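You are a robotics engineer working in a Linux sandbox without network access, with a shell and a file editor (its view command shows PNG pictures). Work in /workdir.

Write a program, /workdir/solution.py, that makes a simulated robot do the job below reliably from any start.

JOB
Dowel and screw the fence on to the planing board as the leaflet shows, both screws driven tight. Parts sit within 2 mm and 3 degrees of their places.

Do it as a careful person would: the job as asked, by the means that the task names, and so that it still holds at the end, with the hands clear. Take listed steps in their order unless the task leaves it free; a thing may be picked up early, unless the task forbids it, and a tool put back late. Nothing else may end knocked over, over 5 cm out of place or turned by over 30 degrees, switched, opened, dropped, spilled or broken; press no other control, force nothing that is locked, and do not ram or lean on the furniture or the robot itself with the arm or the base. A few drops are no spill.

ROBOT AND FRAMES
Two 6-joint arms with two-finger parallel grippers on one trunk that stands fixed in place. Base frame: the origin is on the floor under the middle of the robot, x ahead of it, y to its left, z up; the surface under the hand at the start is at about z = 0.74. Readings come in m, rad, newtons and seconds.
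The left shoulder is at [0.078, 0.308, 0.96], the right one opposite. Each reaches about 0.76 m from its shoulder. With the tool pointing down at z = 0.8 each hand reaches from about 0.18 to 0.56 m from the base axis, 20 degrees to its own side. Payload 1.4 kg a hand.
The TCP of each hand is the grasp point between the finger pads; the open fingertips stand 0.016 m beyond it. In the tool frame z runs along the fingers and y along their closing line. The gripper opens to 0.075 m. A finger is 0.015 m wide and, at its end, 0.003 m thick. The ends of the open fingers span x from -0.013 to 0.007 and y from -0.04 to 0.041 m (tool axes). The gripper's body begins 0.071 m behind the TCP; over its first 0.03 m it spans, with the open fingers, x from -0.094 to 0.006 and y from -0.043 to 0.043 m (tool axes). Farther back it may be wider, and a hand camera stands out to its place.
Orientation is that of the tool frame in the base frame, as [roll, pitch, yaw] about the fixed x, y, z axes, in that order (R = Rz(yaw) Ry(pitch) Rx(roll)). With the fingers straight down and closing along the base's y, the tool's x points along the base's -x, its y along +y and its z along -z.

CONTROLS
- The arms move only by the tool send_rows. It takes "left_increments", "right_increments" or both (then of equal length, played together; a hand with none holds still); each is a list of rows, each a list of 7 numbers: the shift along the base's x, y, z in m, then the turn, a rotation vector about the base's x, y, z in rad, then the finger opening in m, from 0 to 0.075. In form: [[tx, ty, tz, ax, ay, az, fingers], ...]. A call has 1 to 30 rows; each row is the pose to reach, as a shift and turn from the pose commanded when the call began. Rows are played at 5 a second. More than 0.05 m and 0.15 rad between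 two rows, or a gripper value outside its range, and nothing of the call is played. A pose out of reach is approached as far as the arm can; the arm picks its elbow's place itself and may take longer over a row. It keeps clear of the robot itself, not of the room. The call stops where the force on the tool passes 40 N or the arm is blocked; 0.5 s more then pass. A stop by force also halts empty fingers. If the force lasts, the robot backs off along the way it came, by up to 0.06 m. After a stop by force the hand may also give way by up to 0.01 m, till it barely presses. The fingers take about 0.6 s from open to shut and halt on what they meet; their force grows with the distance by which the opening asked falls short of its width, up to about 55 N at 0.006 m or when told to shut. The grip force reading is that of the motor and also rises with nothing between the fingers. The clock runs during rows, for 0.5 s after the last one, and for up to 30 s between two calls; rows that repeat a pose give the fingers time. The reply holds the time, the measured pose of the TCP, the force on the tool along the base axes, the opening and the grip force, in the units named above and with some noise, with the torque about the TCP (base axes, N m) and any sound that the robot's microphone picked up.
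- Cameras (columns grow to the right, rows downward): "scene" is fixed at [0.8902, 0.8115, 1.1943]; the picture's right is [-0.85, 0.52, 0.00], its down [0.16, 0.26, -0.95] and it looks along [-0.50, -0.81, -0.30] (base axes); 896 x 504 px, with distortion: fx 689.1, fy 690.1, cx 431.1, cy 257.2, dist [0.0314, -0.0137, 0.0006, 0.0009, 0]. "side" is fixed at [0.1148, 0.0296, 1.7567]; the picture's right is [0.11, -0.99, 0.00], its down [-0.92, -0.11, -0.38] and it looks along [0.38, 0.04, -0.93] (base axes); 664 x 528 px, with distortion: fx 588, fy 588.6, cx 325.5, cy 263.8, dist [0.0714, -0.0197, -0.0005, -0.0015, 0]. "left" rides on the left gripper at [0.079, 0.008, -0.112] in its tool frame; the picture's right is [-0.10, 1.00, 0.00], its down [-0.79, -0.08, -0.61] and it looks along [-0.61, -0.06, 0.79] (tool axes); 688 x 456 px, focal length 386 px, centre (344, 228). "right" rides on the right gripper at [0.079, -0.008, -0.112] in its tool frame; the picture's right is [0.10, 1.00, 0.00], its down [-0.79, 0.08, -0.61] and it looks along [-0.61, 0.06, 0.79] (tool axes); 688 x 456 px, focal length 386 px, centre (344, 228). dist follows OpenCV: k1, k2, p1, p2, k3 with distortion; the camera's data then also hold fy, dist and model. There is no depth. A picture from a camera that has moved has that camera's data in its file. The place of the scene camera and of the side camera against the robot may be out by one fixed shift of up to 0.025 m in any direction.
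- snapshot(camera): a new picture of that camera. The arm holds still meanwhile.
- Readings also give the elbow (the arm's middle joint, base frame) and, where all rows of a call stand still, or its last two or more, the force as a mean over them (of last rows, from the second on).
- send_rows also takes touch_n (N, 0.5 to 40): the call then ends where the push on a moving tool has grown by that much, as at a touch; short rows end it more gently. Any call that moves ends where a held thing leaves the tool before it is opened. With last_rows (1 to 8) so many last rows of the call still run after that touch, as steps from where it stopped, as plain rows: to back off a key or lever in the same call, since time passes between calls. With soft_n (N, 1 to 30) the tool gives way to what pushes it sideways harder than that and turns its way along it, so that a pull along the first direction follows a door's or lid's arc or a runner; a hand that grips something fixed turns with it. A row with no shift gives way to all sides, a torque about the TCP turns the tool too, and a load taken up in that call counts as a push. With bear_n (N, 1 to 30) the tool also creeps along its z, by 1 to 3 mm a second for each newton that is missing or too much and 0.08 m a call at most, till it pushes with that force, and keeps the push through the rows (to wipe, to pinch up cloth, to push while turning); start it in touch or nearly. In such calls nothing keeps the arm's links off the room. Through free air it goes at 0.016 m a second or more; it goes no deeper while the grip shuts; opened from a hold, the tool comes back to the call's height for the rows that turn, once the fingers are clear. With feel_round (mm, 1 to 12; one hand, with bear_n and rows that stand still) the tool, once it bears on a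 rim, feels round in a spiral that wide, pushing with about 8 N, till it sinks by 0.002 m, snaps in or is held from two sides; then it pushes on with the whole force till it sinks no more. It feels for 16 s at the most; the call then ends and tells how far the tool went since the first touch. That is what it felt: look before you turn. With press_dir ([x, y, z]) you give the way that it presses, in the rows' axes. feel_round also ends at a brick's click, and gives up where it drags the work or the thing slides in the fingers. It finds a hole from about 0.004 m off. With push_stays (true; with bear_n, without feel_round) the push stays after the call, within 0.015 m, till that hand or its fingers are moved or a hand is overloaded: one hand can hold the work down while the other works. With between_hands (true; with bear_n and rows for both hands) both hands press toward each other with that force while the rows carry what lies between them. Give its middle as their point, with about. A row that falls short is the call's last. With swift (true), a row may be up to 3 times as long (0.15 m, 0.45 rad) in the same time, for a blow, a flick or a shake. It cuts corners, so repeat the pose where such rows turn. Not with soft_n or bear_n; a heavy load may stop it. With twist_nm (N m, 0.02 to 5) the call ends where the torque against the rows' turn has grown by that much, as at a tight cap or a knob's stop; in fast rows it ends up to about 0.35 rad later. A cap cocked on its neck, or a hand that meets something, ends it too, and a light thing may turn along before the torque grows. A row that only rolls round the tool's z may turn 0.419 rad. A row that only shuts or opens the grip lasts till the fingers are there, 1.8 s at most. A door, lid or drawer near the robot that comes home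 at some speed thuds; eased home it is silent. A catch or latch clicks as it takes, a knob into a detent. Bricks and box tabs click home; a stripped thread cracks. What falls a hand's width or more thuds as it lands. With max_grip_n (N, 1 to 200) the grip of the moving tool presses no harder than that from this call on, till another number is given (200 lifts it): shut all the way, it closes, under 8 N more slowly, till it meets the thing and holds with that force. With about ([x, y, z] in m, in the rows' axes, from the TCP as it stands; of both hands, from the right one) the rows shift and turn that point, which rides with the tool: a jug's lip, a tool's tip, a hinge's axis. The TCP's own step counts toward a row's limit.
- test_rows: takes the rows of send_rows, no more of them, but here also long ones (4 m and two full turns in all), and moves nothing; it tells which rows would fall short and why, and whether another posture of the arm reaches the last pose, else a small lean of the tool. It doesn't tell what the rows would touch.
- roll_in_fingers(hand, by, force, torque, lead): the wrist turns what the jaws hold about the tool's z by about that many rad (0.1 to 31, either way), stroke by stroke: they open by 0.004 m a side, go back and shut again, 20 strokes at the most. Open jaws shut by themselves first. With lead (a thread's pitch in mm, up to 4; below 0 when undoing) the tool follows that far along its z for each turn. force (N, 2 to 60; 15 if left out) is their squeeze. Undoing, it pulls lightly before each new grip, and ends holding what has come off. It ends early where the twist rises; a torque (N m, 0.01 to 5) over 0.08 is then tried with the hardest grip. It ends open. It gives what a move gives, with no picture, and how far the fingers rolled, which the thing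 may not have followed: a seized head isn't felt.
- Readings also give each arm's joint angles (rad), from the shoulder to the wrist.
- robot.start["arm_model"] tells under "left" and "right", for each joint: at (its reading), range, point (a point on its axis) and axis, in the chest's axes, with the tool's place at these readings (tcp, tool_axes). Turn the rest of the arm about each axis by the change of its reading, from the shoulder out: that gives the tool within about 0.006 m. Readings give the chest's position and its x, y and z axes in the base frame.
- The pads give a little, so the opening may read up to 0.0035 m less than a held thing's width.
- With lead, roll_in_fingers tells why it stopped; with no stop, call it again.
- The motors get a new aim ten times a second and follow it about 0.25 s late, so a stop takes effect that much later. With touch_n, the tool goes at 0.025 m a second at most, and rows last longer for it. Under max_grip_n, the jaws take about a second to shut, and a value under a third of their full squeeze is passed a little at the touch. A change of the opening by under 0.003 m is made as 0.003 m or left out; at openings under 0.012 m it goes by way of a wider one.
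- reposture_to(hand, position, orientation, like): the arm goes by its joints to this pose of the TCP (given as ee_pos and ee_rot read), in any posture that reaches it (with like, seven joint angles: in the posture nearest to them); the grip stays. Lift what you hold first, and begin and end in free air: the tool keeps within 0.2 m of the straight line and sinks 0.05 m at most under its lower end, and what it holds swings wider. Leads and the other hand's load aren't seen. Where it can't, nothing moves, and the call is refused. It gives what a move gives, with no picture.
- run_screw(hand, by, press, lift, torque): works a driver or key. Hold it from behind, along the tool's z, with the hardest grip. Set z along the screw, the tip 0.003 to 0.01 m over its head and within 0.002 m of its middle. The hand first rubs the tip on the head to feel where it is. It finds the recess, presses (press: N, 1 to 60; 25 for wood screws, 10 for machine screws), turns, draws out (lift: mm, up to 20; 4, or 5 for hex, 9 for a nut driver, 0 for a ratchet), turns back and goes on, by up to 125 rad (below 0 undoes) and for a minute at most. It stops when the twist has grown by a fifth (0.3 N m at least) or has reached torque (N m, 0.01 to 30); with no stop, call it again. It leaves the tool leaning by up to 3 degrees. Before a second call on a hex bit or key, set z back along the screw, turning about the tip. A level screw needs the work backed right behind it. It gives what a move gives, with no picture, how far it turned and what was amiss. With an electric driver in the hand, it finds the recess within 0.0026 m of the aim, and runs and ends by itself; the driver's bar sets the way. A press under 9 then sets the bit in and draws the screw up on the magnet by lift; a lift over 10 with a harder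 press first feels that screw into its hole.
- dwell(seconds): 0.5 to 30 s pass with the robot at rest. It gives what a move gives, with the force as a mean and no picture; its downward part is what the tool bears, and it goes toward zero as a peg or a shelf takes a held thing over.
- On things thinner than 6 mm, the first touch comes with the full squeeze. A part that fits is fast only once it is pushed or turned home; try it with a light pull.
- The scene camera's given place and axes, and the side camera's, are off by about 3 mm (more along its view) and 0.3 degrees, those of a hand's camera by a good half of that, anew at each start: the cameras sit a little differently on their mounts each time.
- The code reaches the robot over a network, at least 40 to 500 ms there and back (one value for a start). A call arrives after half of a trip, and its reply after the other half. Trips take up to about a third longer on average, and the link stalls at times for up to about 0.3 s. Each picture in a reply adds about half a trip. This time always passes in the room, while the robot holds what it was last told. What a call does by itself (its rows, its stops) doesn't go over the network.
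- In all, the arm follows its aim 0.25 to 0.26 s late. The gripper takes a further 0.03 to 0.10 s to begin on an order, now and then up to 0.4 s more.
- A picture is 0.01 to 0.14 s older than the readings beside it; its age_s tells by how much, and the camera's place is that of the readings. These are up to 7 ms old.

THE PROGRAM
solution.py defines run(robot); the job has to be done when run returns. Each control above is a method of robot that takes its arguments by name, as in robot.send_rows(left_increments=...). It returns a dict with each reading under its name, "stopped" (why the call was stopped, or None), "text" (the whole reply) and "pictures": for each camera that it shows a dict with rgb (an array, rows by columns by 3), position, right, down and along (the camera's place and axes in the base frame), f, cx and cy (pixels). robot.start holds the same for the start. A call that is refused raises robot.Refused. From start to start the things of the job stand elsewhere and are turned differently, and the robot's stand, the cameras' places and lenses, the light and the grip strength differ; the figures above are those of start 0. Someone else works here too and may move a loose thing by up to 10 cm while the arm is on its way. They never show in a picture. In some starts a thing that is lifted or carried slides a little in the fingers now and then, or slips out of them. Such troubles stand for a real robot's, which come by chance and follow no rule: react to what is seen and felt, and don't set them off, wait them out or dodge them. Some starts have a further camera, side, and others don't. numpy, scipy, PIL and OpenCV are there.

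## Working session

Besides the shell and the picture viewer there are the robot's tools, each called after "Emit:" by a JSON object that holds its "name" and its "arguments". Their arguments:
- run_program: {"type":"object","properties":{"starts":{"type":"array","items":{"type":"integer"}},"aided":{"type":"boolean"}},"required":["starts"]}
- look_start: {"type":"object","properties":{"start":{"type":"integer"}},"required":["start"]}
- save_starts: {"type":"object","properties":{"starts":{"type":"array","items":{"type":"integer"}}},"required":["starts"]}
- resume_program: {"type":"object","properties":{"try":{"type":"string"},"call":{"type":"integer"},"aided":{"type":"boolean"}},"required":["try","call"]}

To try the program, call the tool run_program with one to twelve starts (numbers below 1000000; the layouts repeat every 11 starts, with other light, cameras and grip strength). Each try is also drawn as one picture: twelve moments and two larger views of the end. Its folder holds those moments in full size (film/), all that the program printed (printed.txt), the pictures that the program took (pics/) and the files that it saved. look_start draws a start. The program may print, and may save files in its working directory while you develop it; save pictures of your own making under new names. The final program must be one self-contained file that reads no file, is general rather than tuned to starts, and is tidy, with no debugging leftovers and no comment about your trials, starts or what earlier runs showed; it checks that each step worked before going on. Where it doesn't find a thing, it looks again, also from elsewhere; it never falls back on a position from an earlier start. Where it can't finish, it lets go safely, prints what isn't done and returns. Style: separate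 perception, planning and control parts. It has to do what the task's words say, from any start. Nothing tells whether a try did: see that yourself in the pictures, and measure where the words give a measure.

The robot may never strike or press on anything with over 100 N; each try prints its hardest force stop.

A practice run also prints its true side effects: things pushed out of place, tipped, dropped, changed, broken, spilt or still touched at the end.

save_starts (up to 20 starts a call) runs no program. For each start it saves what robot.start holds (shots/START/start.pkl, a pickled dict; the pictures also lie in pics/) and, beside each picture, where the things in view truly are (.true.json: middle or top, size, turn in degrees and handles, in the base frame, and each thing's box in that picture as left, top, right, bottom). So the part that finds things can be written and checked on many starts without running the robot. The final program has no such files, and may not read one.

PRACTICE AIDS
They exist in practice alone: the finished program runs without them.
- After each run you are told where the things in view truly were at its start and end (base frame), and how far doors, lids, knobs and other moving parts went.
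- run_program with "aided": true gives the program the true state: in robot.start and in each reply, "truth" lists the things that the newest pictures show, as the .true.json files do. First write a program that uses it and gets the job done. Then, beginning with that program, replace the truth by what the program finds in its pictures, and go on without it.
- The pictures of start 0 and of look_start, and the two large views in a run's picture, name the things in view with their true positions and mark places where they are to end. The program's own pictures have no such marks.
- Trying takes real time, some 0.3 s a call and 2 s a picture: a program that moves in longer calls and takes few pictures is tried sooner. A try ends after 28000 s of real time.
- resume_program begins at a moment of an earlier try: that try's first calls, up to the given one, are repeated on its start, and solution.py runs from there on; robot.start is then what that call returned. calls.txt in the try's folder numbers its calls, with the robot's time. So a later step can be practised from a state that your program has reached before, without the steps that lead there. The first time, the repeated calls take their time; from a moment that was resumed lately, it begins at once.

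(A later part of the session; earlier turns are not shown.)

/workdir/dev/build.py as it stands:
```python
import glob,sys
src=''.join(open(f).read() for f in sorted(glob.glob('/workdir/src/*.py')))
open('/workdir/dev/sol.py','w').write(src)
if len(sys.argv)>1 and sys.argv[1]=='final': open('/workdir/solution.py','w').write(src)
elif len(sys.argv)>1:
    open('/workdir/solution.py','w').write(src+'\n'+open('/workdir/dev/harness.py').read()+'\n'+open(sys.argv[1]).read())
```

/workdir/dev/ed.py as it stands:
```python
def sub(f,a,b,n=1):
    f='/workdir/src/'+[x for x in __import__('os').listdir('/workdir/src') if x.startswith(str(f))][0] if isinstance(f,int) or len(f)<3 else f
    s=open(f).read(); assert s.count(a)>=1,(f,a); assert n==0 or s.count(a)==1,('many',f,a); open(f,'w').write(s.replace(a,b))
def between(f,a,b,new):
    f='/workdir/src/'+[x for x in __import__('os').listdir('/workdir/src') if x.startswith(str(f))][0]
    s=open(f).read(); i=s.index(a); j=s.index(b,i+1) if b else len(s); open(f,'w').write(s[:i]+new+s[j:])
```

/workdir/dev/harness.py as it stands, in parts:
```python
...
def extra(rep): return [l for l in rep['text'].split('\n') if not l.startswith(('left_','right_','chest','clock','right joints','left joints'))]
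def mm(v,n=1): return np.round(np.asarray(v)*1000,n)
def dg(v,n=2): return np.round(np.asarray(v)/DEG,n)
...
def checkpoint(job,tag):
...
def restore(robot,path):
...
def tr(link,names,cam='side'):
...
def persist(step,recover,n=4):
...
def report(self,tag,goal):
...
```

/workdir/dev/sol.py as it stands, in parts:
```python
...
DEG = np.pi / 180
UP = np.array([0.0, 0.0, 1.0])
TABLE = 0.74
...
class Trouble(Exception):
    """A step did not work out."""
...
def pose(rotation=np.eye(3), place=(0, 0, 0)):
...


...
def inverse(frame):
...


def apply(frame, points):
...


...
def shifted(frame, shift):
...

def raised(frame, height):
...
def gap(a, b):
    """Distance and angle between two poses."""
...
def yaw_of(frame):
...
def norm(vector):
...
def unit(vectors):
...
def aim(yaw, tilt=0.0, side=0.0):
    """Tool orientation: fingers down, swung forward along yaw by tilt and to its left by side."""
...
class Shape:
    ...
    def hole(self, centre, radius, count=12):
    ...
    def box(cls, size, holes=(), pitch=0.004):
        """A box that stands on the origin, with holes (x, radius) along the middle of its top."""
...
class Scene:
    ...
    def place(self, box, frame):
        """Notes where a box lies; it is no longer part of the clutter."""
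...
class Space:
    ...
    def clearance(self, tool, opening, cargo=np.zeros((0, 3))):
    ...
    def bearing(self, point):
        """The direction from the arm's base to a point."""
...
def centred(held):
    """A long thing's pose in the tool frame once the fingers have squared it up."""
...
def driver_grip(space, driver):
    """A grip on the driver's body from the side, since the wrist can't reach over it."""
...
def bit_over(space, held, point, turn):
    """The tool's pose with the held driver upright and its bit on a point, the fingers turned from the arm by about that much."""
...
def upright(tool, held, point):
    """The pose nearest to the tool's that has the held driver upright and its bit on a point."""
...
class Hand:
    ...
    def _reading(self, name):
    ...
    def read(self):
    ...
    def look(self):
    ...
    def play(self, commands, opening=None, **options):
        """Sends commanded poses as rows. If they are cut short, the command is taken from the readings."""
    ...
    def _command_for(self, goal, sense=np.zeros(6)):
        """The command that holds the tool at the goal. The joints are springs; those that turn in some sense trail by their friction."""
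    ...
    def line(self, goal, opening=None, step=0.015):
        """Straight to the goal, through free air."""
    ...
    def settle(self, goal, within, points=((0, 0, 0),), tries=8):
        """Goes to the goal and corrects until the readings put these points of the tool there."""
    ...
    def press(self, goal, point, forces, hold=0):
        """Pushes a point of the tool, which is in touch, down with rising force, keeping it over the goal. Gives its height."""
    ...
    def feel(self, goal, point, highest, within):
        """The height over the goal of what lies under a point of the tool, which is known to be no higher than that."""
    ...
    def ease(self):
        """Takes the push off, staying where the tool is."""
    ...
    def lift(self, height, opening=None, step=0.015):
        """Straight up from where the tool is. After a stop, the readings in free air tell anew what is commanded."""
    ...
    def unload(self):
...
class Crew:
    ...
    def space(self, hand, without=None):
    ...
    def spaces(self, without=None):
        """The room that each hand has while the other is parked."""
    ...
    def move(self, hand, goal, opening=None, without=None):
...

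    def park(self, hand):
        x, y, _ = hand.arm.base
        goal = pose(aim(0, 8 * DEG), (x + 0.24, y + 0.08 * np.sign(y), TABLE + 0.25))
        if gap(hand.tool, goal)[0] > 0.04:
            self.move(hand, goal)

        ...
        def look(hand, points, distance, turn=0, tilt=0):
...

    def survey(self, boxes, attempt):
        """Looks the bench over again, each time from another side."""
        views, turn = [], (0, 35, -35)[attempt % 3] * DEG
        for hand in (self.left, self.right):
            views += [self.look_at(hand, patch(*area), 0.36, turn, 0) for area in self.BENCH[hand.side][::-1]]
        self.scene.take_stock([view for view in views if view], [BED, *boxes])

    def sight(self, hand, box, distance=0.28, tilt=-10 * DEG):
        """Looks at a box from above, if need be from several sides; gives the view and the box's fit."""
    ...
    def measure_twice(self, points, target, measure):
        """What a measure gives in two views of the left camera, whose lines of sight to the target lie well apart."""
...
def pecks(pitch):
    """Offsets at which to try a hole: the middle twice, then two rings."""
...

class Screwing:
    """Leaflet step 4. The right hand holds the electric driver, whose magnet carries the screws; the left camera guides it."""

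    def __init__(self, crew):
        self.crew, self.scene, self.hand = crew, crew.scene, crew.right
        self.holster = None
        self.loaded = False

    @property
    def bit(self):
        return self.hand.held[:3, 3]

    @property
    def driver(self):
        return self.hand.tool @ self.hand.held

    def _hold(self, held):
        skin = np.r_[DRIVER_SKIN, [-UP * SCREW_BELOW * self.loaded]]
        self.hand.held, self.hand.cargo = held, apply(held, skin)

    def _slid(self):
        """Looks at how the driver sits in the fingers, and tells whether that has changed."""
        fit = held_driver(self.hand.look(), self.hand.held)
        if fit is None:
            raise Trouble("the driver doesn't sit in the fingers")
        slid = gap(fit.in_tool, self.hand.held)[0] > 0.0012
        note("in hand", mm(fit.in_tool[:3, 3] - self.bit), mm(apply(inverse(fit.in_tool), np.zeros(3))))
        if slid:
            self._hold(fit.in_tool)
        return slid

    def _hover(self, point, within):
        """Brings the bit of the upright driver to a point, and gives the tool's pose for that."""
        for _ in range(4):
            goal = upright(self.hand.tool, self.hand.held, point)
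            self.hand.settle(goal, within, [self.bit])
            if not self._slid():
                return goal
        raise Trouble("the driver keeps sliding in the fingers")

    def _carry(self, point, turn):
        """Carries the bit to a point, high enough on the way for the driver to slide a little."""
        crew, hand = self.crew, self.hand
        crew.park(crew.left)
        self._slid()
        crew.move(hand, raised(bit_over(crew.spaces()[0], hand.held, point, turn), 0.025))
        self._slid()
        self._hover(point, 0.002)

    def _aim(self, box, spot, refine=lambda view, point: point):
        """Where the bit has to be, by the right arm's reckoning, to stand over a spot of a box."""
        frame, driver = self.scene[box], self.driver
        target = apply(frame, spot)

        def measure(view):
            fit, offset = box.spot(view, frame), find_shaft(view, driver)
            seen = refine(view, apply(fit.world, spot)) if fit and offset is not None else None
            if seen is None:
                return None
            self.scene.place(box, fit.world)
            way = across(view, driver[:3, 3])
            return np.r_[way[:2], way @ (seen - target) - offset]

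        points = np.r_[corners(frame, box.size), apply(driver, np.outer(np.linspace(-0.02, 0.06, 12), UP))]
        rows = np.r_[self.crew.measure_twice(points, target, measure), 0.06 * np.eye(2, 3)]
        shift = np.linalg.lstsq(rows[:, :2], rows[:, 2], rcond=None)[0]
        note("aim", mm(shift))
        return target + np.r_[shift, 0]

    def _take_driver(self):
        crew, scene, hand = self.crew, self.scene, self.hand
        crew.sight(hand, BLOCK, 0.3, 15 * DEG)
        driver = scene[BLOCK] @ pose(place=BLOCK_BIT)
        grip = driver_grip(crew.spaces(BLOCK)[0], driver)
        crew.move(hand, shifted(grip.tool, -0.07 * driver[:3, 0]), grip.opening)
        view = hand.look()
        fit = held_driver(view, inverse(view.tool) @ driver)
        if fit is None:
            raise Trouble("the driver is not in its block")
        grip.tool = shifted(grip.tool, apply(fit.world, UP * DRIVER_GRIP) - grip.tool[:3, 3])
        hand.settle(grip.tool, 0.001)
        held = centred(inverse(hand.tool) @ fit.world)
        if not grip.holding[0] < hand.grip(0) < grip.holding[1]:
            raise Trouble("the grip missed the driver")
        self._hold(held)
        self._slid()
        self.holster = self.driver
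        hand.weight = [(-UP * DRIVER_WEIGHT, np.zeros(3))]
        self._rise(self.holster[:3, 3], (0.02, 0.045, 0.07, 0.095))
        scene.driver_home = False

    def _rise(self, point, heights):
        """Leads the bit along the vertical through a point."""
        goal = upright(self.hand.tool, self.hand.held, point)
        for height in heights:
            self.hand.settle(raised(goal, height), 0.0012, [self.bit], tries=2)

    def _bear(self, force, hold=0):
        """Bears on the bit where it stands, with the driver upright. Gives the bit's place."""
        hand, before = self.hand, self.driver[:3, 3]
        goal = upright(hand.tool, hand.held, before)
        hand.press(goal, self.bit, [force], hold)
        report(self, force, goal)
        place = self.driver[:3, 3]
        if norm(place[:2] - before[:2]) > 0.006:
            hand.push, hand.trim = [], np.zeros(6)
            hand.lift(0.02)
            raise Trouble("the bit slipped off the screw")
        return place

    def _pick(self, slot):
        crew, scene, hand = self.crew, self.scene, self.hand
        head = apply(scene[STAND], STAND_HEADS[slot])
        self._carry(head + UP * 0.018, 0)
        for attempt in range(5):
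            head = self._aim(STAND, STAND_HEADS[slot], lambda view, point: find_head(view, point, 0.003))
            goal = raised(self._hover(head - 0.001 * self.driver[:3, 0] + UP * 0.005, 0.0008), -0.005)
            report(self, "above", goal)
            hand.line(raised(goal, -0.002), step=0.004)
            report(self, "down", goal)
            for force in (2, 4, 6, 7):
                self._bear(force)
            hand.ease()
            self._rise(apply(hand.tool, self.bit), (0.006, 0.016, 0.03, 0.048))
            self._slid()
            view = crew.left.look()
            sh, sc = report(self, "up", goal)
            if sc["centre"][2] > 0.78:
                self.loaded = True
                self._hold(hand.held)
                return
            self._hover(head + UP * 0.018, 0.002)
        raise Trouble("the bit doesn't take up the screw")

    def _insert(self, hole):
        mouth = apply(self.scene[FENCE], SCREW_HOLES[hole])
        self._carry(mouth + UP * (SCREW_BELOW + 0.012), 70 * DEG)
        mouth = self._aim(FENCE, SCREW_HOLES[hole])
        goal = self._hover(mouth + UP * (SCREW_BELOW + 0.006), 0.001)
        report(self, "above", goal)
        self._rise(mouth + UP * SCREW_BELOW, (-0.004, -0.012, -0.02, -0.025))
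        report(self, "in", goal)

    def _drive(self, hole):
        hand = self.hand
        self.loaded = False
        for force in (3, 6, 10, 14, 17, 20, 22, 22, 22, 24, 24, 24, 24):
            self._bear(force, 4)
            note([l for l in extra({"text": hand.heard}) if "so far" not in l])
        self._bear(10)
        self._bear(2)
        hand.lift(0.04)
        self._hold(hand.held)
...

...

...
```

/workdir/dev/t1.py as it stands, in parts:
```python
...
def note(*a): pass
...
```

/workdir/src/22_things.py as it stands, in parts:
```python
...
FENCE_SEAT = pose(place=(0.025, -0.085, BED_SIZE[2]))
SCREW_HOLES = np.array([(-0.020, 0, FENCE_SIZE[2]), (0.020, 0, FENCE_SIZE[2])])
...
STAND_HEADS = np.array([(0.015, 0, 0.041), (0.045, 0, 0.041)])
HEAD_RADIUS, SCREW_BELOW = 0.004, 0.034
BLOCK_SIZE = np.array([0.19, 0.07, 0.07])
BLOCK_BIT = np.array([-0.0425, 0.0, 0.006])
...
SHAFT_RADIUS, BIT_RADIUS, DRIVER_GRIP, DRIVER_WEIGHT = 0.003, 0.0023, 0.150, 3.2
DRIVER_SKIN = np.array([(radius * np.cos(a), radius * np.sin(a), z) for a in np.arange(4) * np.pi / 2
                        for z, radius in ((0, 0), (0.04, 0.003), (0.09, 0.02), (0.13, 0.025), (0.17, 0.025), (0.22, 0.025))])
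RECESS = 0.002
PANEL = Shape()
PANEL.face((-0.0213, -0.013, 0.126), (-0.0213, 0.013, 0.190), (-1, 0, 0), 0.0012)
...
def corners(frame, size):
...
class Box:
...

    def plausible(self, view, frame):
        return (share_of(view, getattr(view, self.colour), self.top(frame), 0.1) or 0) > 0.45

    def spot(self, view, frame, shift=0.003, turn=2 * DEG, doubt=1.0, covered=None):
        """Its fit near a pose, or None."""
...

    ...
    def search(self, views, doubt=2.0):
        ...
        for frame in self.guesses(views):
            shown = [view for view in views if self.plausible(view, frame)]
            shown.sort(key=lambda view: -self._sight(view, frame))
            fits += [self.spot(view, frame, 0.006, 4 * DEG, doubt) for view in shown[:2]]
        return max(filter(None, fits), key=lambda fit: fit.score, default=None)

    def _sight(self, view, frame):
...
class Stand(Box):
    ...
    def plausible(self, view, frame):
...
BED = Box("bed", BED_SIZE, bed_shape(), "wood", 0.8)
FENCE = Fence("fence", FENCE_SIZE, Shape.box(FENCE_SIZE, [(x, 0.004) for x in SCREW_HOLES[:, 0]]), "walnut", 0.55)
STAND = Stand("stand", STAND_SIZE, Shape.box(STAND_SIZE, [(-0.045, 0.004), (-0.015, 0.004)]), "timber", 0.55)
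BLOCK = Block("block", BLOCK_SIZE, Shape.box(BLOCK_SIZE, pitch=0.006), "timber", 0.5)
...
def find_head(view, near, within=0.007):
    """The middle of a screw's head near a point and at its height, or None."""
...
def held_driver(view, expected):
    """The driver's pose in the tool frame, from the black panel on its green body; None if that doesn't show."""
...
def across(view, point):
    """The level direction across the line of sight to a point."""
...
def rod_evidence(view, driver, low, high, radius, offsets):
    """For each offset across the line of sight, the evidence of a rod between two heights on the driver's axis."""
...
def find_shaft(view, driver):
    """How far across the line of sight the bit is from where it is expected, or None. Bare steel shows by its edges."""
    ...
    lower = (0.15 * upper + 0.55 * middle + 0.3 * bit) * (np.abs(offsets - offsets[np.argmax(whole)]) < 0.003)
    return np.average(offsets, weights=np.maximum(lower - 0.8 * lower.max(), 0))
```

```bash
cd /workdir; cat > /tmp/edit.py <<'E'
exec(open('/workdir/dev/ed.py').read())
sub(22,'''    def plausible(self, view, frame):
        return super().plausible(view, frame) and any(find_head(view, head) is not None for head in apply(frame, STAND_HEADS))
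''','''    def recognised(self, view, frame):
        return self.plausible(view, frame) and any(find_head(view, head) is not None for head in apply(frame, STAND_HEADS))
''')
sub(22,'''    def spot(self, view, frame, shift=0.003''','''    def recognised(self, view, frame):
        """Whether a view tells it from other things."""
        return self.plausible(view, frame)

    def spot(self, view, frame, shift=0.003''')
sub(22,'''            shown = [view for view in views if self.plausible(view, frame)]
            shown.sort(key=lambda view: -self._sight(view, frame))
            fits += [self.spot(view, frame, 0.006, 4 * DEG, doubt) for view in shown[:2]]
        return max(filter(None, fits), key=lambda fit: fit.score, default=None)
''','''            shown = [view for view in views if self.recognised(view, frame)]
            for view in sorted(shown, key=lambda view: -self._sight(view, frame))[:2]:
                fit = self.spot(view, frame, 0.006, 4 * DEG, doubt)
                if fit and self.recognised(view, fit.world):
                    fits.append(fit)
        return max(fits, key=lambda fit: fit.score, default=None)
''')
sub(22,'''    return np.average(offsets, weights=np.maximum(lower - 0.8 * lower.max(), 0))
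''','''    return np.average(offsets, weights=np.maximum(lower - 0.8 * lower.max(), 0))


def screw_on_bit(view, driver, offset):
    """Whether a screw hangs on the bit, which shows at that offset."""
    evidence = rod_evidence(view, driver, -0.030, -0.008, THREAD_RADIUS, offset + np.linspace(-0.01, 0.01, 101))[35:66].max()
    note("screw on bit", round(evidence, 2))
    return evidence > 0.48
''')
sub(22,'HEAD_RADIUS, SCREW_BELOW = 0.004, 0.034','HEAD_RADIUS, THREAD_RADIUS, SCREW_BELOW = 0.004, 0.0015, 0.034')
sub(22,'RECESS = 0.002\n','RECESS = 0.003\n')
sub(45,'''        goal = pose(aim(0, 8 * DEG), (x + 0.24, y + 0.08 * np.sign(y), TABLE + 0.25))
''','''        tilt, ahead, height = (62 * DEG, 0.34, 0.29) if hand.weight else (8 * DEG, 0.24, 0.25)
        goal = pose(aim(0, tilt), (x + ahead, y + 0.08 * np.sign(y), TABLE + height))
''')
sub(45,'''    def park(self, hand):
''','''    def park(self, hand):
        """Takes a hand aside. The driver, the one load with a weight, stays upright."""
''')
between(50,'class Screwing:',None,'''class Screwing:
    """Leaflet step 4. The right hand holds the electric driver, whose magnet carries the screws; the left camera guides it."""

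    def __init__(self, crew):
        self.crew, self.scene, self.hand = crew, crew.scene, crew.right
        self.holster = None
        self.slots = list(range(len(STAND_HEADS)))
        self.loaded = False
        self.started = set()

    def fit(self, hole):
        if not self.scene.driver_home and not self.loaded and norm(self.bit) > DRIVER_GRIP + 0.022:
            self.put_away()
        if self.scene.driver_home:
            self._take_driver()
        if hole in self.started:
            self._meet(hole)
        else:
            if not self.loaded:
                self._pick()
            self._insert(hole)
        self._drive(hole)

    def recover(self, attempt):
        scene, hand = self.scene, self.hand
        if scene.driver_home:
            hand.grip(0.075)
            self._back_out()
        elif hand.held is not None:
            hand.lift(0.05)
        if attempt:
            self.crew.survey([STAND] * bool(self.slots) + [BLOCK] * scene.driver_home, attempt, [self.crew.left] if hand.weight else None)
            scene.place(FENCE, scene[BED] @ FENCE_SEAT)

    @property
    def bit(self):
        if self.hand.held is None:
            raise Trouble("the driver has left the fingers")
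        return self.hand.held[:3, 3]

    @property
    def driver(self):
        return self.hand.tool @ self.hand.held

    def _hold(self, held):
        skin = np.r_[DRIVER_SKIN, [-UP * SCREW_BELOW * self.loaded]]
        self.hand.held, self.hand.cargo = held, apply(held, skin)

    def _slid(self):
        """Looks at how the driver sits in the fingers, and tells whether that has changed."""
        fit = held_driver(self.hand.look(), self.hand.held)
        if fit is None:
            raise Trouble("the driver doesn't sit in the fingers")
        slid = gap(fit.in_tool, self.hand.held)[0] > 0.0012
        if slid:
            note("in hand", mm(fit.in_tool[:3, 3] - self.bit), mm(apply(inverse(fit.in_tool), np.zeros(3))))
            self._hold(fit.in_tool)
        return slid

    def _hover(self, point, within):
        """Brings the bit of the upright driver to a point, and gives the tool's pose for that."""
        for _ in range(4):
            goal = upright(self.hand.tool, self.hand.held, point)
            self.hand.settle(goal, within, [self.bit])
            if not self._slid():
                return goal
        raise Trouble("the driver keeps sliding in the fingers")

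    def _carry(self, point, turn):
        """Carries the bit to a point, high enough on the way for the driver to slide a little."""
        crew, hand = self.crew, self.hand
        crew.park(crew.left)
        self._slid()
        crew.move(hand, raised(bit_over(crew.spaces()[0], hand.held, point, turn), 0.025))
        self._slid()
        self._hover(point, 0.002)

    def _lead(self, point, heights):
        """Leads the bit along the vertical through a point, as far as nothing stops it. Tells whether it came all the way."""
        goal = upright(self.hand.tool, self.hand.held, point)
        for height in heights:
            self.hand.settle(raised(goal, height), 0.0012, [self.bit], tries=2)
            if self.hand.height(goal, self.bit) > height + 0.0045:
                return False
        return True

    def _come_down(self, point):
        """Sets the bit down on a point. As it meets something it drifts outward, so it starts a little inward."""
        above = self._hover(point - 0.001 * self.driver[:3, 0] + UP * 0.005, 0.0008)
        report(self, "above", raised(above, -0.005))
        self.hand.line(raised(above, -0.007), step=0.004)
        report(self, "down", raised(above, -0.005))

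    def _bear(self, force, hold=0):
        """Bears on the bit where it stands, with the driver upright. Tells whether it kept its footing."""
        hand, before = self.hand, self.driver[:3, 3]
        goal = upright(hand.tool, hand.held, before)
        hand.press(goal, self.bit, [force], hold)
        report(self, force, goal)
        kept = norm(self.driver[:2, 3] - before[:2]) < 0.006
        if not kept:
            hand.push, hand.trim = [], np.zeros(6)
        return kept

    def _aim(self, box, spot, refine=lambda view, point: point):
        """Where the bit has to be, by the right arm's reckoning, to stand over a spot of a box; and whether it has a screw."""
        frame, driver = self.scene[box], self.driver
        target = apply(frame, spot)

        def measure(view):
            fit, offset = box.spot(view, frame), find_shaft(view, driver)
            seen = refine(view, apply(fit.world, spot)) if fit and offset is not None else None
            if seen is None:
                return None
            self.scene.place(box, fit.world)
            way = across(view, driver[:3, 3])
            return np.r_[way[:2], way @ (seen - target) - offset], self.loaded and screw_on_bit(view, driver, offset)

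        points = np.r_[corners(frame, box.size), apply(driver, np.outer(np.linspace(-0.02, 0.06, 12), UP))]
        rows, screws = zip(*self.crew.measure_twice(points, target, measure))
        rows = np.r_[rows, 0.06 * np.eye(2, 3)]
        shift = np.linalg.lstsq(rows[:, :2], rows[:, 2], rcond=None)[0]
        note("aim", mm(shift))
        return target + np.r_[shift, 0], any(screws)

    def _take_driver(self):
        crew, scene, hand = self.crew, self.scene, self.hand
        crew.sight(hand, BLOCK, 0.3, 15 * DEG)
        driver = scene[BLOCK] @ pose(place=BLOCK_BIT)
        grip = driver_grip(crew.spaces(BLOCK)[0], driver)
        crew.move(hand, shifted(grip.tool, -0.07 * driver[:3, 0]), grip.opening)
        view = hand.look()
        fit = held_driver(view, inverse(view.tool) @ driver)
        if fit is None:
            raise Trouble("the driver is not in its block")
        grip.tool = shifted(grip.tool, apply(fit.world, UP * DRIVER_GRIP) - grip.tool[:3, 3])
        hand.settle(grip.tool, 0.001)
        held = centred(inverse(hand.tool) @ fit.world)
        if not grip.holding[0] < hand.grip(0) < grip.holding[1]:
            raise Trouble("the grip missed the driver")
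        self._hold(held)
        self._slid()
        self.holster = self.driver
        hand.weight = [(-UP * DRIVER_WEIGHT, np.zeros(3))]
        scene.driver_home = False
        self._lead(self.holster[:3, 3], (0.02, 0.045, 0.07, 0.095))

    def _pick(self):
        """Presses the bit into a head until it starts to turn, so that it finds the cross, and draws the screw out."""
        crew, hand = self.crew, self.hand
        if not self.slots:
            raise Trouble("no screw is left")
        spot = STAND_HEADS[self.slots[0]]
        self._carry(apply(self.scene[STAND], spot) + UP * 0.018, 0)
        for _ in range(6):
            head, _ = self._aim(STAND, spot, lambda view, point: find_head(view, point, 0.003))
            self._come_down(head)
            all(self._bear(force) for force in (2, 4, 6, 7))
            hand.ease()
            self._lead(self.driver[:3, 3], (0.006, 0.016, 0.03, 0.048))
            self._slid()
            view = crew.left.look()
            report(self, "up", hand.tool)
            if find_head(view, apply(self.scene[STAND], spot)) is None:
                offset = find_shaft(view, self.driver)
                if offset is None or screw_on_bit(view, self.driver, offset):
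                    self.slots.pop(0)
                    self.loaded = True
                    self._hold(hand.held)
                    return
            self._hover(head + UP * 0.018, 0.002)
        raise Trouble("the bit doesn't take up the screw")

    def _insert(self, hole):
        over = UP * (SCREW_BELOW + 0.012)
        self._carry(apply(self.scene[FENCE], SCREW_HOLES[hole]) + over, 70 * DEG)
        for _ in range(4):
            mouth, self.loaded = self._aim(FENCE, SCREW_HOLES[hole])
            if not self.loaded:
                raise Trouble("the screw has come off the bit")
            goal = self._hover(mouth + UP * (SCREW_BELOW + 0.006), 0.001)
            report(self, "above", goal)
            if self._lead(mouth + UP * SCREW_BELOW, (-0.003, -0.008, -0.015, -0.021, -0.025)):
                report(self, "in", goal)
                self.loaded = False
                self.started.add(hole)
                self._hold(self.hand.held)
                return
            self.hand.lift(0.012)
            self._hover(mouth + over, 0.002)
        raise Trouble("the screw doesn't go into its hole")

    def _meet(self, hole):
        """Sets the bit on a screw that already stands in its hole."""
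        self._carry(apply(self.scene[FENCE], SCREW_HOLES[hole]) + UP * 0.03, 70 * DEG)
        mouth, _ = self._aim(FENCE, SCREW_HOLES[hole])
        self.hand.feel(raised(self._hover(mouth + UP * 0.02, 0.001), -0.02), self.bit, 0.012, 0.0008)

    def _drive(self, hole):
        """The driver runs while it is pushed. The screw is tight when it is down, sinks no more and stalls the motor."""
        hand, heights = self.hand, []
        flush = apply(self.scene[FENCE], SCREW_HOLES[hole])[2] - RECESS
        for force in [3, 6, 10, 14, 17, 20, 22, 22] + [24] * 12:
            if not self._bear(force, 4):
                raise Trouble("the bit slipped off the screw")
            heights.append(self.driver[2, 3] - flush)
            if len(heights) > 10 and heights[-4] - heights[-1] < 0.0008:
                break
        note("driven", mm(heights), hand._reading("moment"))
        tighten(self)
        for force in (10, 2):
            self._bear(force)
        hand.lift(0.04)

    def put_away(self):
        crew, scene, hand = self.crew, self.scene, self.hand
        if scene.driver_home:
            return
        foot = self.holster[:3, 3]
        mouth = foot + UP * (BLOCK_SIZE[2] - BLOCK_BIT[2]) - 0.001 * self.holster[:3, 0]
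        self._carry(mouth + UP * 0.012, yaw_of(self.holster) - crew.spaces()[0].bearing(foot))
        for offset in pecks(0.003):
            self._come_down(mouth + offset)
            for force in (1, 2, 3, 3):
                if self.driver[2, 3] < mouth[2] - 0.007 or not self._bear(force):
                    break
            hand.ease()
            if self.driver[2, 3] < mouth[2] - 0.005:
                break
            hand.lift(0.01)
        else:
            raise Trouble("the driver doesn't go into its block")
        if not self._lead(np.r_[self.driver[:2, 3], foot[2]], (0.04, 0.022, 0.006, -0.001)):
            raise Trouble("the driver sticks in its block")
        report(self, "in", hand.tool)
        tool = hand.tool
        hand.unload()
        scene.driver_home = True
        hand.line(tool)
        hand.play([hand.command] * 2, hand.opening + 0.006)
        hand.grip(0.075)
        self._back_out()

    def _back_out(self):
        """Takes the open fingers back from round the driver."""
        hand = self.hand
        if self.crew.space(hand).clearance(hand.tool, hand.opening) < 0.01:
            hand.line(shifted(hand.tool, -0.07 * unit(hand.tool[:3, 2] * (1, 1, 0))))
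''')
sub(45,'''    def survey(self, boxes, attempt):
        """Looks the bench over again, each time from another side."""
        views, turn = [], (0, 35, -35)[attempt % 3] * DEG
        for hand in (self.left, self.right):
''','''    def survey(self, boxes, attempt, hands=None):
        """Looks the bench over again, each time from another side."""
        views, turn = [], (0, 35, -35)[attempt % 3] * DEG
        for hand in hands or (self.left, self.right):
''')
E
python3 /tmp/edit.py
cat > dev/e18.py <<'E'
def tighten(S):
    hand=S.hand
    for force in ((30,30,36,36,42) if len(S.started)==1 else (28,28,32,32)):
        goal=upright(hand.tool,hand.held,S.driver[:3,3]); light=hand.command; keep=hand.push
        hand.push=[(UP*force,S.bit)]; firm=hand._command_for(raised(goal,-.001)); hand.push=keep
        note('lead',mm(gap(light,hand.read)[0]),dg(gap(light,hand.read)[1]),mm(gap(firm,hand.read)[0]),dg(gap(firm,hand.read)[1]))
        try: hand.play([firm,firm,light,light],swift=True)
        except Trouble as t:
            note('cut',t,extra({'text':hand.heard})); report(S,force,goal); return
        note(extra({'text':hand.heard})); report(S,force,goal)
@guarded
def run(robot):
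    job=restore(robot,'/workdir/runs/037_start0/fence.pkl'); crew=job.crew; scene=crew.scene; hand=crew.right; left=crew.left
    scene.place(FENCE,scene[BED]@FENCE_SEAT); hand.adrift=True; hand.lift(.01)
    job.S=S=Screwing(crew)
    for k in (0,1):
        persist(lambda:S.fit(k),S.recover); checkpoint(job,f'driven{k}')
    S.put_away(); crew.park(hand); crew.sight(hand,FENCE); crew.park(hand); tr(crew.link,['shaft','wood screw','fence'],'scene')
E
python3 dev/build.py dev/e18.py; python3 -c "import solution"; cat runs/042_start0/printed.txt | tail; head -c 600 runs/042_start0/calls.txt
```

```text
1 2.1 s send_rows
2 2.6 s snapshot
3 4.9 s send_rows
4 5.3 s snapshot
5 7.2 s send_rows
6 10.0 s send_rows
7 10.4 s snapshot
8 13.7 s send_rows
9 14.1 s snapshot
10 17.6 s send_rows
11 17.9 s snapshot
12 22.6 s send_rows
13 23.1 s snapshot
14 28.3 s send_rows
15 28.7 s snapshot
16 33.4 s send_rows
17 33.9 s snapshot
18 38.1 s send_rows
19 42.2 s send_rows
20 42.5 s snapshot
21 46.9 s send_rows
22 47.3 s snapshot
23 51.1 s send_rows
24 51.6 s snapshot
25 56.0 s send_rows
26 56.4 s snapshot
27 59.8 s send_rows
28 60.2 s snapshot
29 63.9 s send_rows
30 64.3 s snapshot
31 70.9 s send_rows
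32 71.3 
```

Emit:
{"name": "resume_program", "arguments": {"try": "037_start0", "call": 379, "aided": true}}

```text
start 0: the program ran to its end; ended at 1032 s after 273 calls; force stops 1, the hardest at 41 N; side effects: none; picture: runs/043_start0/film.png
truly, at the start (base frame, m): rebated birch bed middle [0.449, -0.182, 0.752], turned 95.0 degrees; walnut fence middle [0.638, 0.02, 0.751], turned -179.0 degrees; wooden dowel middle [0.609, -0.084, 0.744], turned 139.0 degrees; wooden dowel middle [0.605, 0.083, 0.744], turned 42.0 degrees; wood screw middle [0.443, 0.083, 0.763], turned 11.0 degrees; wood screw middle [0.473, 0.088, 0.763], turned 11.0 degrees; walnut peg middle [0.405, 0.321, 0.765], turned 90.0 degrees; walnut peg middle [0.405, 0.289, 0.765], turned 90.0 degrees; walnut peg middle [0.405, 0.257, 0.765], turned 90.0 degrees; peg block middle [0.405, 0.273, 0.751], turned -90.0 degrees; electric cross screwdriver middle [0.567, -0.371, 0.899], turned 0.0 degrees; walnut peg middle [0.405, 0.225, 0.765], turned 90.0 degrees; way bar (green end pushed in: it drives in; red: o middle [0.567, -0.376, 0.848], slid to 0.005 (shut -0.005, open 0.005); electric cross screwdriver shaft middle [0.567, -0.37, 0.795], turned to 0.0 degrees (shut 0.0, open 360.0); cross screwdriver middle [0.651, -0.37, 0.841], turned 0.0 degrees; tool block middle [0.61, -0.37, 0.775], turned 0.0 degrees
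truly, at the end (base frame, m): rebated birch bed middle [0.446, -0.179, 0.752], turned 95.0 degrees; walnut fence middle [0.478, -0.262, 0.775], turned -175.0 degrees; wood screw middle [0.457, -0.28, 0.788], turned 33.0 degrees; wood screw middle [0.498, -0.26, 0.768], turned -123.0 degrees; walnut peg middle [0.405, 0.321, 0.765], turned 90.0 degrees; walnut peg middle [0.405, 0.289, 0.765], turned 90.0 degrees; walnut peg middle [0.405, 0.257, 0.765], turned 90.0 degrees; electric cross screwdriver middle [0.565, -0.367, 0.899], turned 0.0 degrees; peg block middle [0.405, 0.273, 0.751], turned -90.0 degrees; walnut peg middle [0.405, 0.225, 0.765], turned 90.0 degrees; way bar (green end pushed in: it drives in; red: o middle [0.566, -0.373, 0.849], slid to 0.005 (shut -0.005, open 0.005); electric cross screwdriver shaft middle [0.567, -0.37, 0.795], turned to -4078.6 degrees (shut 0.0, open 360.0); cross screwdriver middle [0.651, -0.37, 0.841], turned 0.0 degrees; tenoned rail middle [0.585, 0.297, 0.756], turned -91.0 degrees; tool block middle [0.61, -0.37, 0.775], turned 0.0 degrees; slotted stile middle [0.525, 0.16, 0.756], turned 1.0 degrees
truly, parts that move: way bar (green end pushed in: it drives in; red: o slides from -5 (shut) to 5 (open) mm: 5 at the start, 5 to 5 on the way, 5 at the end; electric cross screwdriver shaft turns from 0 (shut) to 360 (open) degrees: 0 at the start, -4078.7 to 0 on the way, -4078.6 at the end
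```

```bash
cd /workdir; W=200 dev/n 043
```

```text
397 in hand [1.3 0.2 3.9] [1.3 -0.2 153.1]
400 in hand [-0.4 -1.2 0] [1.1 1 152.8]
403 shaft 0.77
403 outlook -37.0 0.38 True
405 shaft 0.63
405 outlook -108.0 0.34 True
405 aim [-3 -1.9]
411 above [0.3 -0.2 6.4] [-0.1 0.1 0] F -3.4 [-0.04, -0.01, 0.02] | sh [442 83 787] [0.0, 0.01] -0.0 | sc [443 83 763] 11.0 2
413 down [0.9 1.3 0.5] [0.2 -0.2 -0.3] F -1.4 [-0.02, 0.06, 0.04] | sh [443 85 781] [0.0, 0.0] -0.0 | sc [444 83 763] 6.0 3
415 2 [0 0.1 0.4] [0.2 -0.1 0] F -1.2 [0.02, 0.02, 0.03] | sh [442 84 780] [0.0, 0.01] -0.0 | sc [443 83 763] 5.0 3
417 4 [0.6 0.3 0.5] [0 -0.1 0.1] F 0.2 [0.08, -0.03, -0.01] | sh [442 83 780] [0.0, 0.01] -0.0 | sc [443 83 763] 15.0 3
419 6 [-0.5 -0.5 -1.7] [0 -0 0] F 2.5 [0.06, 0.02, 0.04] | sh [441 82 778] [0.0, 0.01] -115.9 | sc [442 81 763] -68.0 3
421 7 [0.6 0.2 0.4] [0 -0.2 0.1] F 6.6 [-0.29, 0.28, 0.02] | sh [441 83 778] [0.0, 0.01] -344.1 | sc [441 82 763] 63.0 3
430 up [0 0 0] [0 0 0] F -3.6 [0.0, 0.0, 0.0] | sh [444 85 827] [0.0, 0.01] -478.4 | sc [444 85 812] -75.0 0
430 shaft 0.73
430 screw on bit 0.72
432 in hand [0.1 1.6 0.1] [0.6 -0.9 153]
436 in hand [0.5 -1.1 -0.1] [0.9 -0 153.3]
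439 shaft 0.81
439 screw on bit 0.71
439 outlook -97.0 0.41 True
441 shaft 0.64
441 screw on bit 0.74
441 outlook -25.0 0.34 True
441 aim [-2.8 0.2]
445 above [0.6 -0.5 -0.1] [-0.1 -0.1 0.1] F -5.2 [0.03, 0.03, -0.03] | sh [461 -266 825] [0.0, 0.01] -478.4 | sc [461 -266 810] -45.0 0
453 in [-0.3 -0.4 -32.4] [-0.1 0.1 0.2] F -2.9 [0.01, 0.08, -0.02] | sh [460 -265 794] [0.0, 0.01] -478.4 | sc [475 -257 789] -59.0 86
455 3 [-3.9 -6.2 -6.9] [-1.4 0.8 -0.1] F -2.2 [-0.04, 0.0, 0.0] | sh [455 -272 786] [0.02, 0.03] -478.4 | sc [475 -257 789] -59.0 86
455 TROUBLE the bit slipped off the screw
460 in hand [0 1.5 -0.6] [0.6 -0.9 153.1]
464 shaft 0.8
464 outlook -96.0 0.43 True
466 shaft 0.61
466 outlook -22.0 0.35 True
466 aim [-4.1 1.1]
476 3 [0.6 -0.1 0] [0.1 0.2 0.1] F -0.7 [0.02, 0.01, -0.05] | sh [459 -264 784] [0.0, 0.0] -478.4 | sc [468 -257 796] -31.0 42
478 6 [1.1 -0.1 -0] [0.1 -0.1 -0] F 2.5 [-0.05, 0.05, 0.08] | sh [460 -264 784] [0.0, 0.0] -573.1 | sc [472 -266 796] -16.0 40
480 10 [2.5 0.2 1.1] [0.2 -0.5 0.1] F 10.6 [-0.26, 0.04, 0.04] | sh [463 -263 784] [-0.01, 0.0] -895.7 | sc [471 -270 797] 75.0 43
482 14 [0.2 -2.4 -2] [-0.5 -0.1 0.4] F 6.3 [0.15, -0.09, -0.01] | sh [461 -266 780] [0.0, 0.01] -1398.3 | sc [460 -283 788] 34.0 90
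484 17 [0.8 -0.4 -1] [-0.7 -0.4 0.6] F 14.6 [-0.17, 0.05, 0.01] | sh [461 -266 781] [0.0, 0.01] -1398.3 | sc [460 -283 788] 34.0 90
486 20 [0.6 0.2 -0.1] [-0.5 -0.6 0.4] F 15.9 [-0.01, 0.1, 0.08] | sh [461 -266 781] [0.0, 0.01] -1398.3 | sc [460 -283 788] 34.0 90
488 22 [0.3 -0.4 0.2] [-0.4 -0.1 0.6] F 17.5 [0.01, 0.1, 0.11] | sh [461 -266 781] [0.0, 0.01] -1398.3 | sc [460 -283 788] 34.0 90
490 22 [0.1 0.3 -0.1] [-0.3 -0.1 0.5] F 16.8 [0.03, 0.12, 0.07] | sh [461 -266 781] [0.0, 0.0] -1398.3 | sc [460 -283 788] 34.0 90
492 24 [0.3 0 0.1] [-0.4 -0.4 0.5] F 19.7 [-0.01, 0.15, 0.02] | sh [461 -266 781] [0.0, 0.01] -1398.3 | sc [460 -283 788] 34.0 90
494 24 [-0.1 -0 -0.1] [-0.3 -0.4 0.4] F 20.1 [-0.05, 0.12, 0.07] | sh [461 -266 781] [0.0, 0.01] -1398.3 | sc [460 -283 788] 34.0 90
496 24 [-0.2 -0.2 -0] [-0.3 -0.1 0.2] F 20.4 [-0.02, 0.16, 0.1] | sh [461 -266 781] [0.0, 0.0] -1398.3 | sc [460 -283 788] 34.0 90
496 driven [1.8 1.8 2.9 0.9 -0.2 -0.2 -0 -0.2 -0.1 -0.2 -0.3] [-0.02, 0.16, 0.1]
496 lead 81.0 14.05 105.2 18.1
497 ['stops so far: 9, the hardest at 49 N']
498 30 [0.6 -0 0.1] [-0.2 -0.5 0.2] F 22.7 [-0.09, 0.23, 0.08] | sh [461 -266 781] [0.0, 0.0] -1398.3 | sc [460 -283 788] 34.0 90
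498 lead 80.5 14.31 104.7 18.32
499 ['stops so far: 9, the hardest at 49 N']
500 30 [-0.7 0.2 -0.4] [-0.1 -0.3 0.1] F 21.6 [-0.11, 0.14, 0.11] | sh [461 -266 781] [0.0, 0.0] -1398.3 | sc [460 -283 788] 34.0 90
500 lead 80.7 14.23 126.4 22.24
501 ['stops so far: 9, the hardest at 49 N']
502 36 [0.2 -0.1 0.2] [-0.2 -0.4 -0.1] F 21.2 [-0.01, 0.1, 0.08] | sh [461 -266 781] [0.0, 0.0] -1398.3 | sc [460 -283 788] 34.0 90
502 lead 80.6 14.27 126.3 22.29
503 ['stops so far: 9, the hardest at 49 N']
504 36 [-0.2 0.1 -0.4] [-0.1 -0.2 -0.1] F 21.6 [-0.14, 0.15, 0.09] | sh [461 -266 781] [0.0, 0.0] -1398.3 | sc [460 -283 788] 34.0 90
504 lead 80.6 14.23 147.4 26.2
505 cut the right arm's move was cut short (stopped in row 3 (right hand): the force on the tool passed its limit at 41 N (the readings are from after the stop); the commanded pose is now the measured
506 42 [-6.4 4 -2.2] [0.6 0.6 0.1] F 5.1 [-0.35, 0.06, 0.14] | sh [458 -263 781] [0.01, -0.01] -1398.3 | sc [456 -280 788] 33.0 90
508 10 [1.3 -0.8 1.3] [0 -0 -0.1] F 12.1 [-0.15, 0.18, 0.07] | sh [458 -264 781] [0.0, 0.0] -1398.2 | sc [456 -280 788] 33.0 90
510 2 [0.7 -0.5 0.1] [-0.1 -0.2 0.1] F 4.6 [-0.17, 0.14, 0.08] | sh [458 -263 782] [0.0, 0.0] -1398.2 | sc [456 -280 788] 33.0 90
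512 CHECKPOINT driven0
521 in hand [-0.1 -1.2 -0.8] [0.9 0.1 152.5]
525 shaft 0.57
525 outlook -15.0 0.4 True
527 shaft 0.68
527 outlook -106.0 0.34 True
527 aim [-3.9 -2.7]
531 above [0.1 -0.3 4.5] [0.1 0 0.1] F -3.1 [-0.05, 0.05, 0.02] | sh [472 87 784] [0.0, 0.0] -1398.2 | sc [472 88 763] 11.0 0
533 down [-1.9 1.3 -0] [0.1 -0 0] F -2.6 [-0.04, 0.04, 0.01] | sh [471 87 781] [-0.01, 0.0] -1398.2 | sc [473 88 763] 15.0 3
535 2 [1.6 -0.6 0.7] [0.2 -0.2 -0.1] F -3.8 [-0.01, 0.0, 0.01] | sh [471 86 780] [-0.01, 0.0] -1398.2 | sc [472 87 763] 7.0 3
537 4 [-0.1 -1.1 -1.5] [-0.1 -0.1 0.1] F -0.6 [0.14, -0.05, -0.05] | sh [471 86 778] [-0.01, 0.01] -1398.2 | sc [471 86 763] -1.0 3
539 6 [0.8 0.9 0.5] [-0 -0.2 0] F 2.6 [0.06, -0.02, -0.01] | sh [471 86 778] [-0.01, 0.0] -1469.5 | sc [472 86 763] -71.0 2
541 7 [0.5 0.7 0.3] [0.1 -0.3 0.1] F 4.1 [-0.02, -0.02, 0.02] | sh [471 86 778] [-0.01, 0.0] -1667.9 | sc [472 86 763] 91.0 2
550 up [0 0 0] [0 0 0] F -4.0 [0.02, -0.02, -0.02] | sh [473 88 829] [-0.01, 0.0] -1790.0 | sc [473 88 813] -37.0 0
550 shaft 0.69
550 screw on bit 0.74
561 shaft 0.64
561 screw on bit 0.73
561 outlook -15.0 0.46 True
563 shaft 0.69
563 screw on bit 0.73
563 outlook -88.0 0.43 True
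563 aim [-7.1 0.7]
569 above [0.3 -0.3 0] [-0 -0.1 -0] F -4.1 [-0.01, -0.01, 0.0] | sh [499 -261 826] [0.0, 0.0] -1790.0 | sc [499 -261 810] -7.0 0
575 in [-0.7 0.4 -30.5] [0.1 0 -0.1] F -2.4 [-0.05, 0.01, -0.03] | sh [498 -260 795] [0.0, 0.0] -1790.0 | sc [498 -260 779] -6.0 1
577 3 [1.2 -0.1 0.2] [0.1 -0.3 -0] F 0.5 [0.02, -0.01, 0.01] | sh [498 -260 795] [0.0, 0.0] -1790.0 | sc [498 -260 779] -6.0 1
579 6 [1 -1.1 -0.1] [-0.2 -0.2 -0] F 2.7 [0.06, 0.0, 0.06] | sh [498 -260 795] [0.0, 0.0] -1824.1 | sc [498 -260 779] -36.0 0
581 10 [0.8 -0.4 -0.2] [-0.3 -0.4 0.2] F 3.8 [0.16, 0.0, 0.12] | sh [498 -261 794] [-0.01, 0.01] -1951.7 | sc [498 -260 778] -163.0 1
583 14 [0.8 -1.3 -1.5] [-0.5 -0.1 0.4] F 8.4 [0.19, 0.01, 0.08] | sh [498 -260 792] [0.0, 0.01] -2346.1 | sc [498 -260 777] 163.0 0
585 17 [1 0 -2.2] [-0.5 -0.3 0.7] F 11.6 [0.13, 0.04, 0.18] | sh [498 -260 789] [0.0, 0.01] -2896.5 | sc [498 -260 774] -27.0 0
587 20 [0.5 -0.8 -2.9] [-0.7 -0.4 0.8] F 13.8 [0.12, 0.07, 0.25] | sh [498 -260 786] [0.0, 0.01] -3523.4 | sc [498 -260 771] 67.0 0
589 22 [0.1 0.1 -2.9] [-0.7 -0.5 0.7] F 17.0 [0.1, 0.16, 0.43] | sh [498 -260 783] [0.0, 0.01] -4059.3 | sc [498 -260 768] -108.0 0
591 22 [-0.1 -0.3 -0.3] [-0.8 -0.6 0.7] F 18.3 [-0.11, 0.16, 0.45] | sh [498 -260 783] [-0.01, 0.01] -4062.2 | sc [498 -260 768] -110.0 0
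593 24 [2.8 -0 1] [-0.8 -1.2 1] F 20.7 [-0.03, 0.13, 0.48] | sh [498 -260 783] [-0.01, 0.01] -4068.7 | sc [498 -260 768] -115.0 0
595 24 [-1.5 0.5 -1] [-0.6 -0.4 0.8] F 21.1 [-0.12, 0.2, 0.33] | sh [498 -260 783] [0.0, 0.01] -4072.0 | sc [498 -260 768] -117.0 0
597 24 [0.4 -0.1 -0.7] [-0.7 -0.9 0.7] F 20.7 [-0.09, 0.12, 0.53] | sh [498 -260 783] [0.0, 0.01] -4073.2 | sc [498 -260 768] -118.0 0
597 driven [12.6 12.5 12.3 10.9 8.6 5.7 2.8 2.5 3.5 2.5 1.8] [-0.09, 0.12, 0.53]
597 lead 88.3 14.08 105.3 16.79
598 ['stops so far: 10, the hardest at 49 N']
599 28 [-0.5 0.4 -0.5] [-0.7 -0.8 0.7] F 21.1 [-0.1, 0.27, 0.69] | sh [498 -260 783] [0.0, 0.01] -4075.9 | sc [498 -260 768] -120.0 0
599 lead 88.2 14.02 105.2 16.56
600 ['stops so far: 10, the hardest at 49 N']
601 28 [0 0.6 -0.3] [-0.6 -0.7 0.1] F 20.1 [-0.19, 0.12, 0.55] | sh [498 -260 783] [0.0, 0.01] -4077.3 | sc [498 -260 768] -121.0 0
601 lead 87.7 14.08 123.1 19.3
602 ['heard: click', 'stops so far: 10, the hardest at 49 N']
603 32 [0.3 -0.5 -0.3] [-0.6 -0.3 -0.2] F 22.8 [-0.17, 0.27, 0.73] | sh [498 -260 783] [0.01, 0.01] -4078.5 | sc [498 -260 768] -122.0 0
603 lead 87.8 13.85 123.5 19.12
604 ['stops so far: 10, the hardest at 49 N']
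605 32 [0.8 -0.1 0.2] [-0.6 -0.4 -0.1] F 21.3 [-0.14, 0.27, 0.69] | sh [498 -260 783] [0.01, 0.01] -4078.5 | sc [498 -260 768] -123.0 0
607 10 [-2.5 1.3 -1.5] [-0.3 0.3 0.1] F 6.4 [0.06, 0.01, 0.22] | sh [498 -260 783] [0.02, 0.01] -4078.5 | sc [498 -260 768] -123.0 0
609 2 [-0.9 0.8 -0.4] [-0 0.2 0.2] F -1.1 [-0.02, 0.11, 0.11] | sh [498 -260 783] [0.01, 0.0] -4078.5 | sc [498 -260 768] -123.0 0
611 CHECKPOINT driven1
613 in hand [-2.5 1.4 -1] [0.5 -0.6 149.9]
617 in hand [-0.7 -1.2 0.6] [-0.5 0.5 149.6]
623 above [-0.6 0.1 5.1] [-0.1 0.2 -0.2] F -2.9 [0.06, 0.04, 0.08] | sh [566 -368 816] [0.0, 0.0] -4078.5 | sc [498 -260 768] -123.0 0
625 down [-0 -0.3 -0.7] [-0.2 0 0.2] F -2.4 [0.0, 0.04, 0.0] | sh [567 -370 811] [0.0, 0.01] -4078.5 | sc [498 -260 768] -123.0 0
627 1 [-1.8 -0.3 -2.2] [-0.2 0.4 -0.1] F -2.7 [-0.01, 0.01, 0.02] | sh [565 -370 808] [0.0, 0.01] -4078.5 | sc [498 -260 768] -123.0 0
629 2 [0.3 -1.1 -1.6] [-0.2 0.2 -0.1] F -2.6 [-0.07, -0.19, -0.02] | sh [565 -371 806] [0.0, 0.01] -4078.4 | sc [498 -260 768] -123.0 0
631 3 [0.6 -0.4 -1.1] [-0.2 0.1 -0] F -1.5 [0.01, -0.21, -0.01] | sh [566 -371 805] [0.0, 0.01] -4078.5 | sc [498 -260 768] -123.0 0
633 3 [0.2 -0.1 -0.2] [-0.2 0.1 -0] F -1.2 [0.03, -0.19, 0.0] | sh [566 -371 805] [0.0, 0.01] -4078.5 | sc [498 -260 768] -123.0 0
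643 in [0 0 0] [0 0 0] F -3.4 [-0.05, -0.06, -0.02] | sh [568 -371 748] [-0.01, 0.01] -4078.7 | sc [498 -260 768] -123.0 0
652 T fence [0.478, -0.262, 0.775] y-175.0 t0 | screw [0.457, -0.28, 0.788] y33.0 t90 | screw [0.498, -0.26, 0.768] y-123.0 t0 | shaft [0.568, -0.371, 0.746] y-4078.6 t[-0.01, 0.02, 1.0]
```

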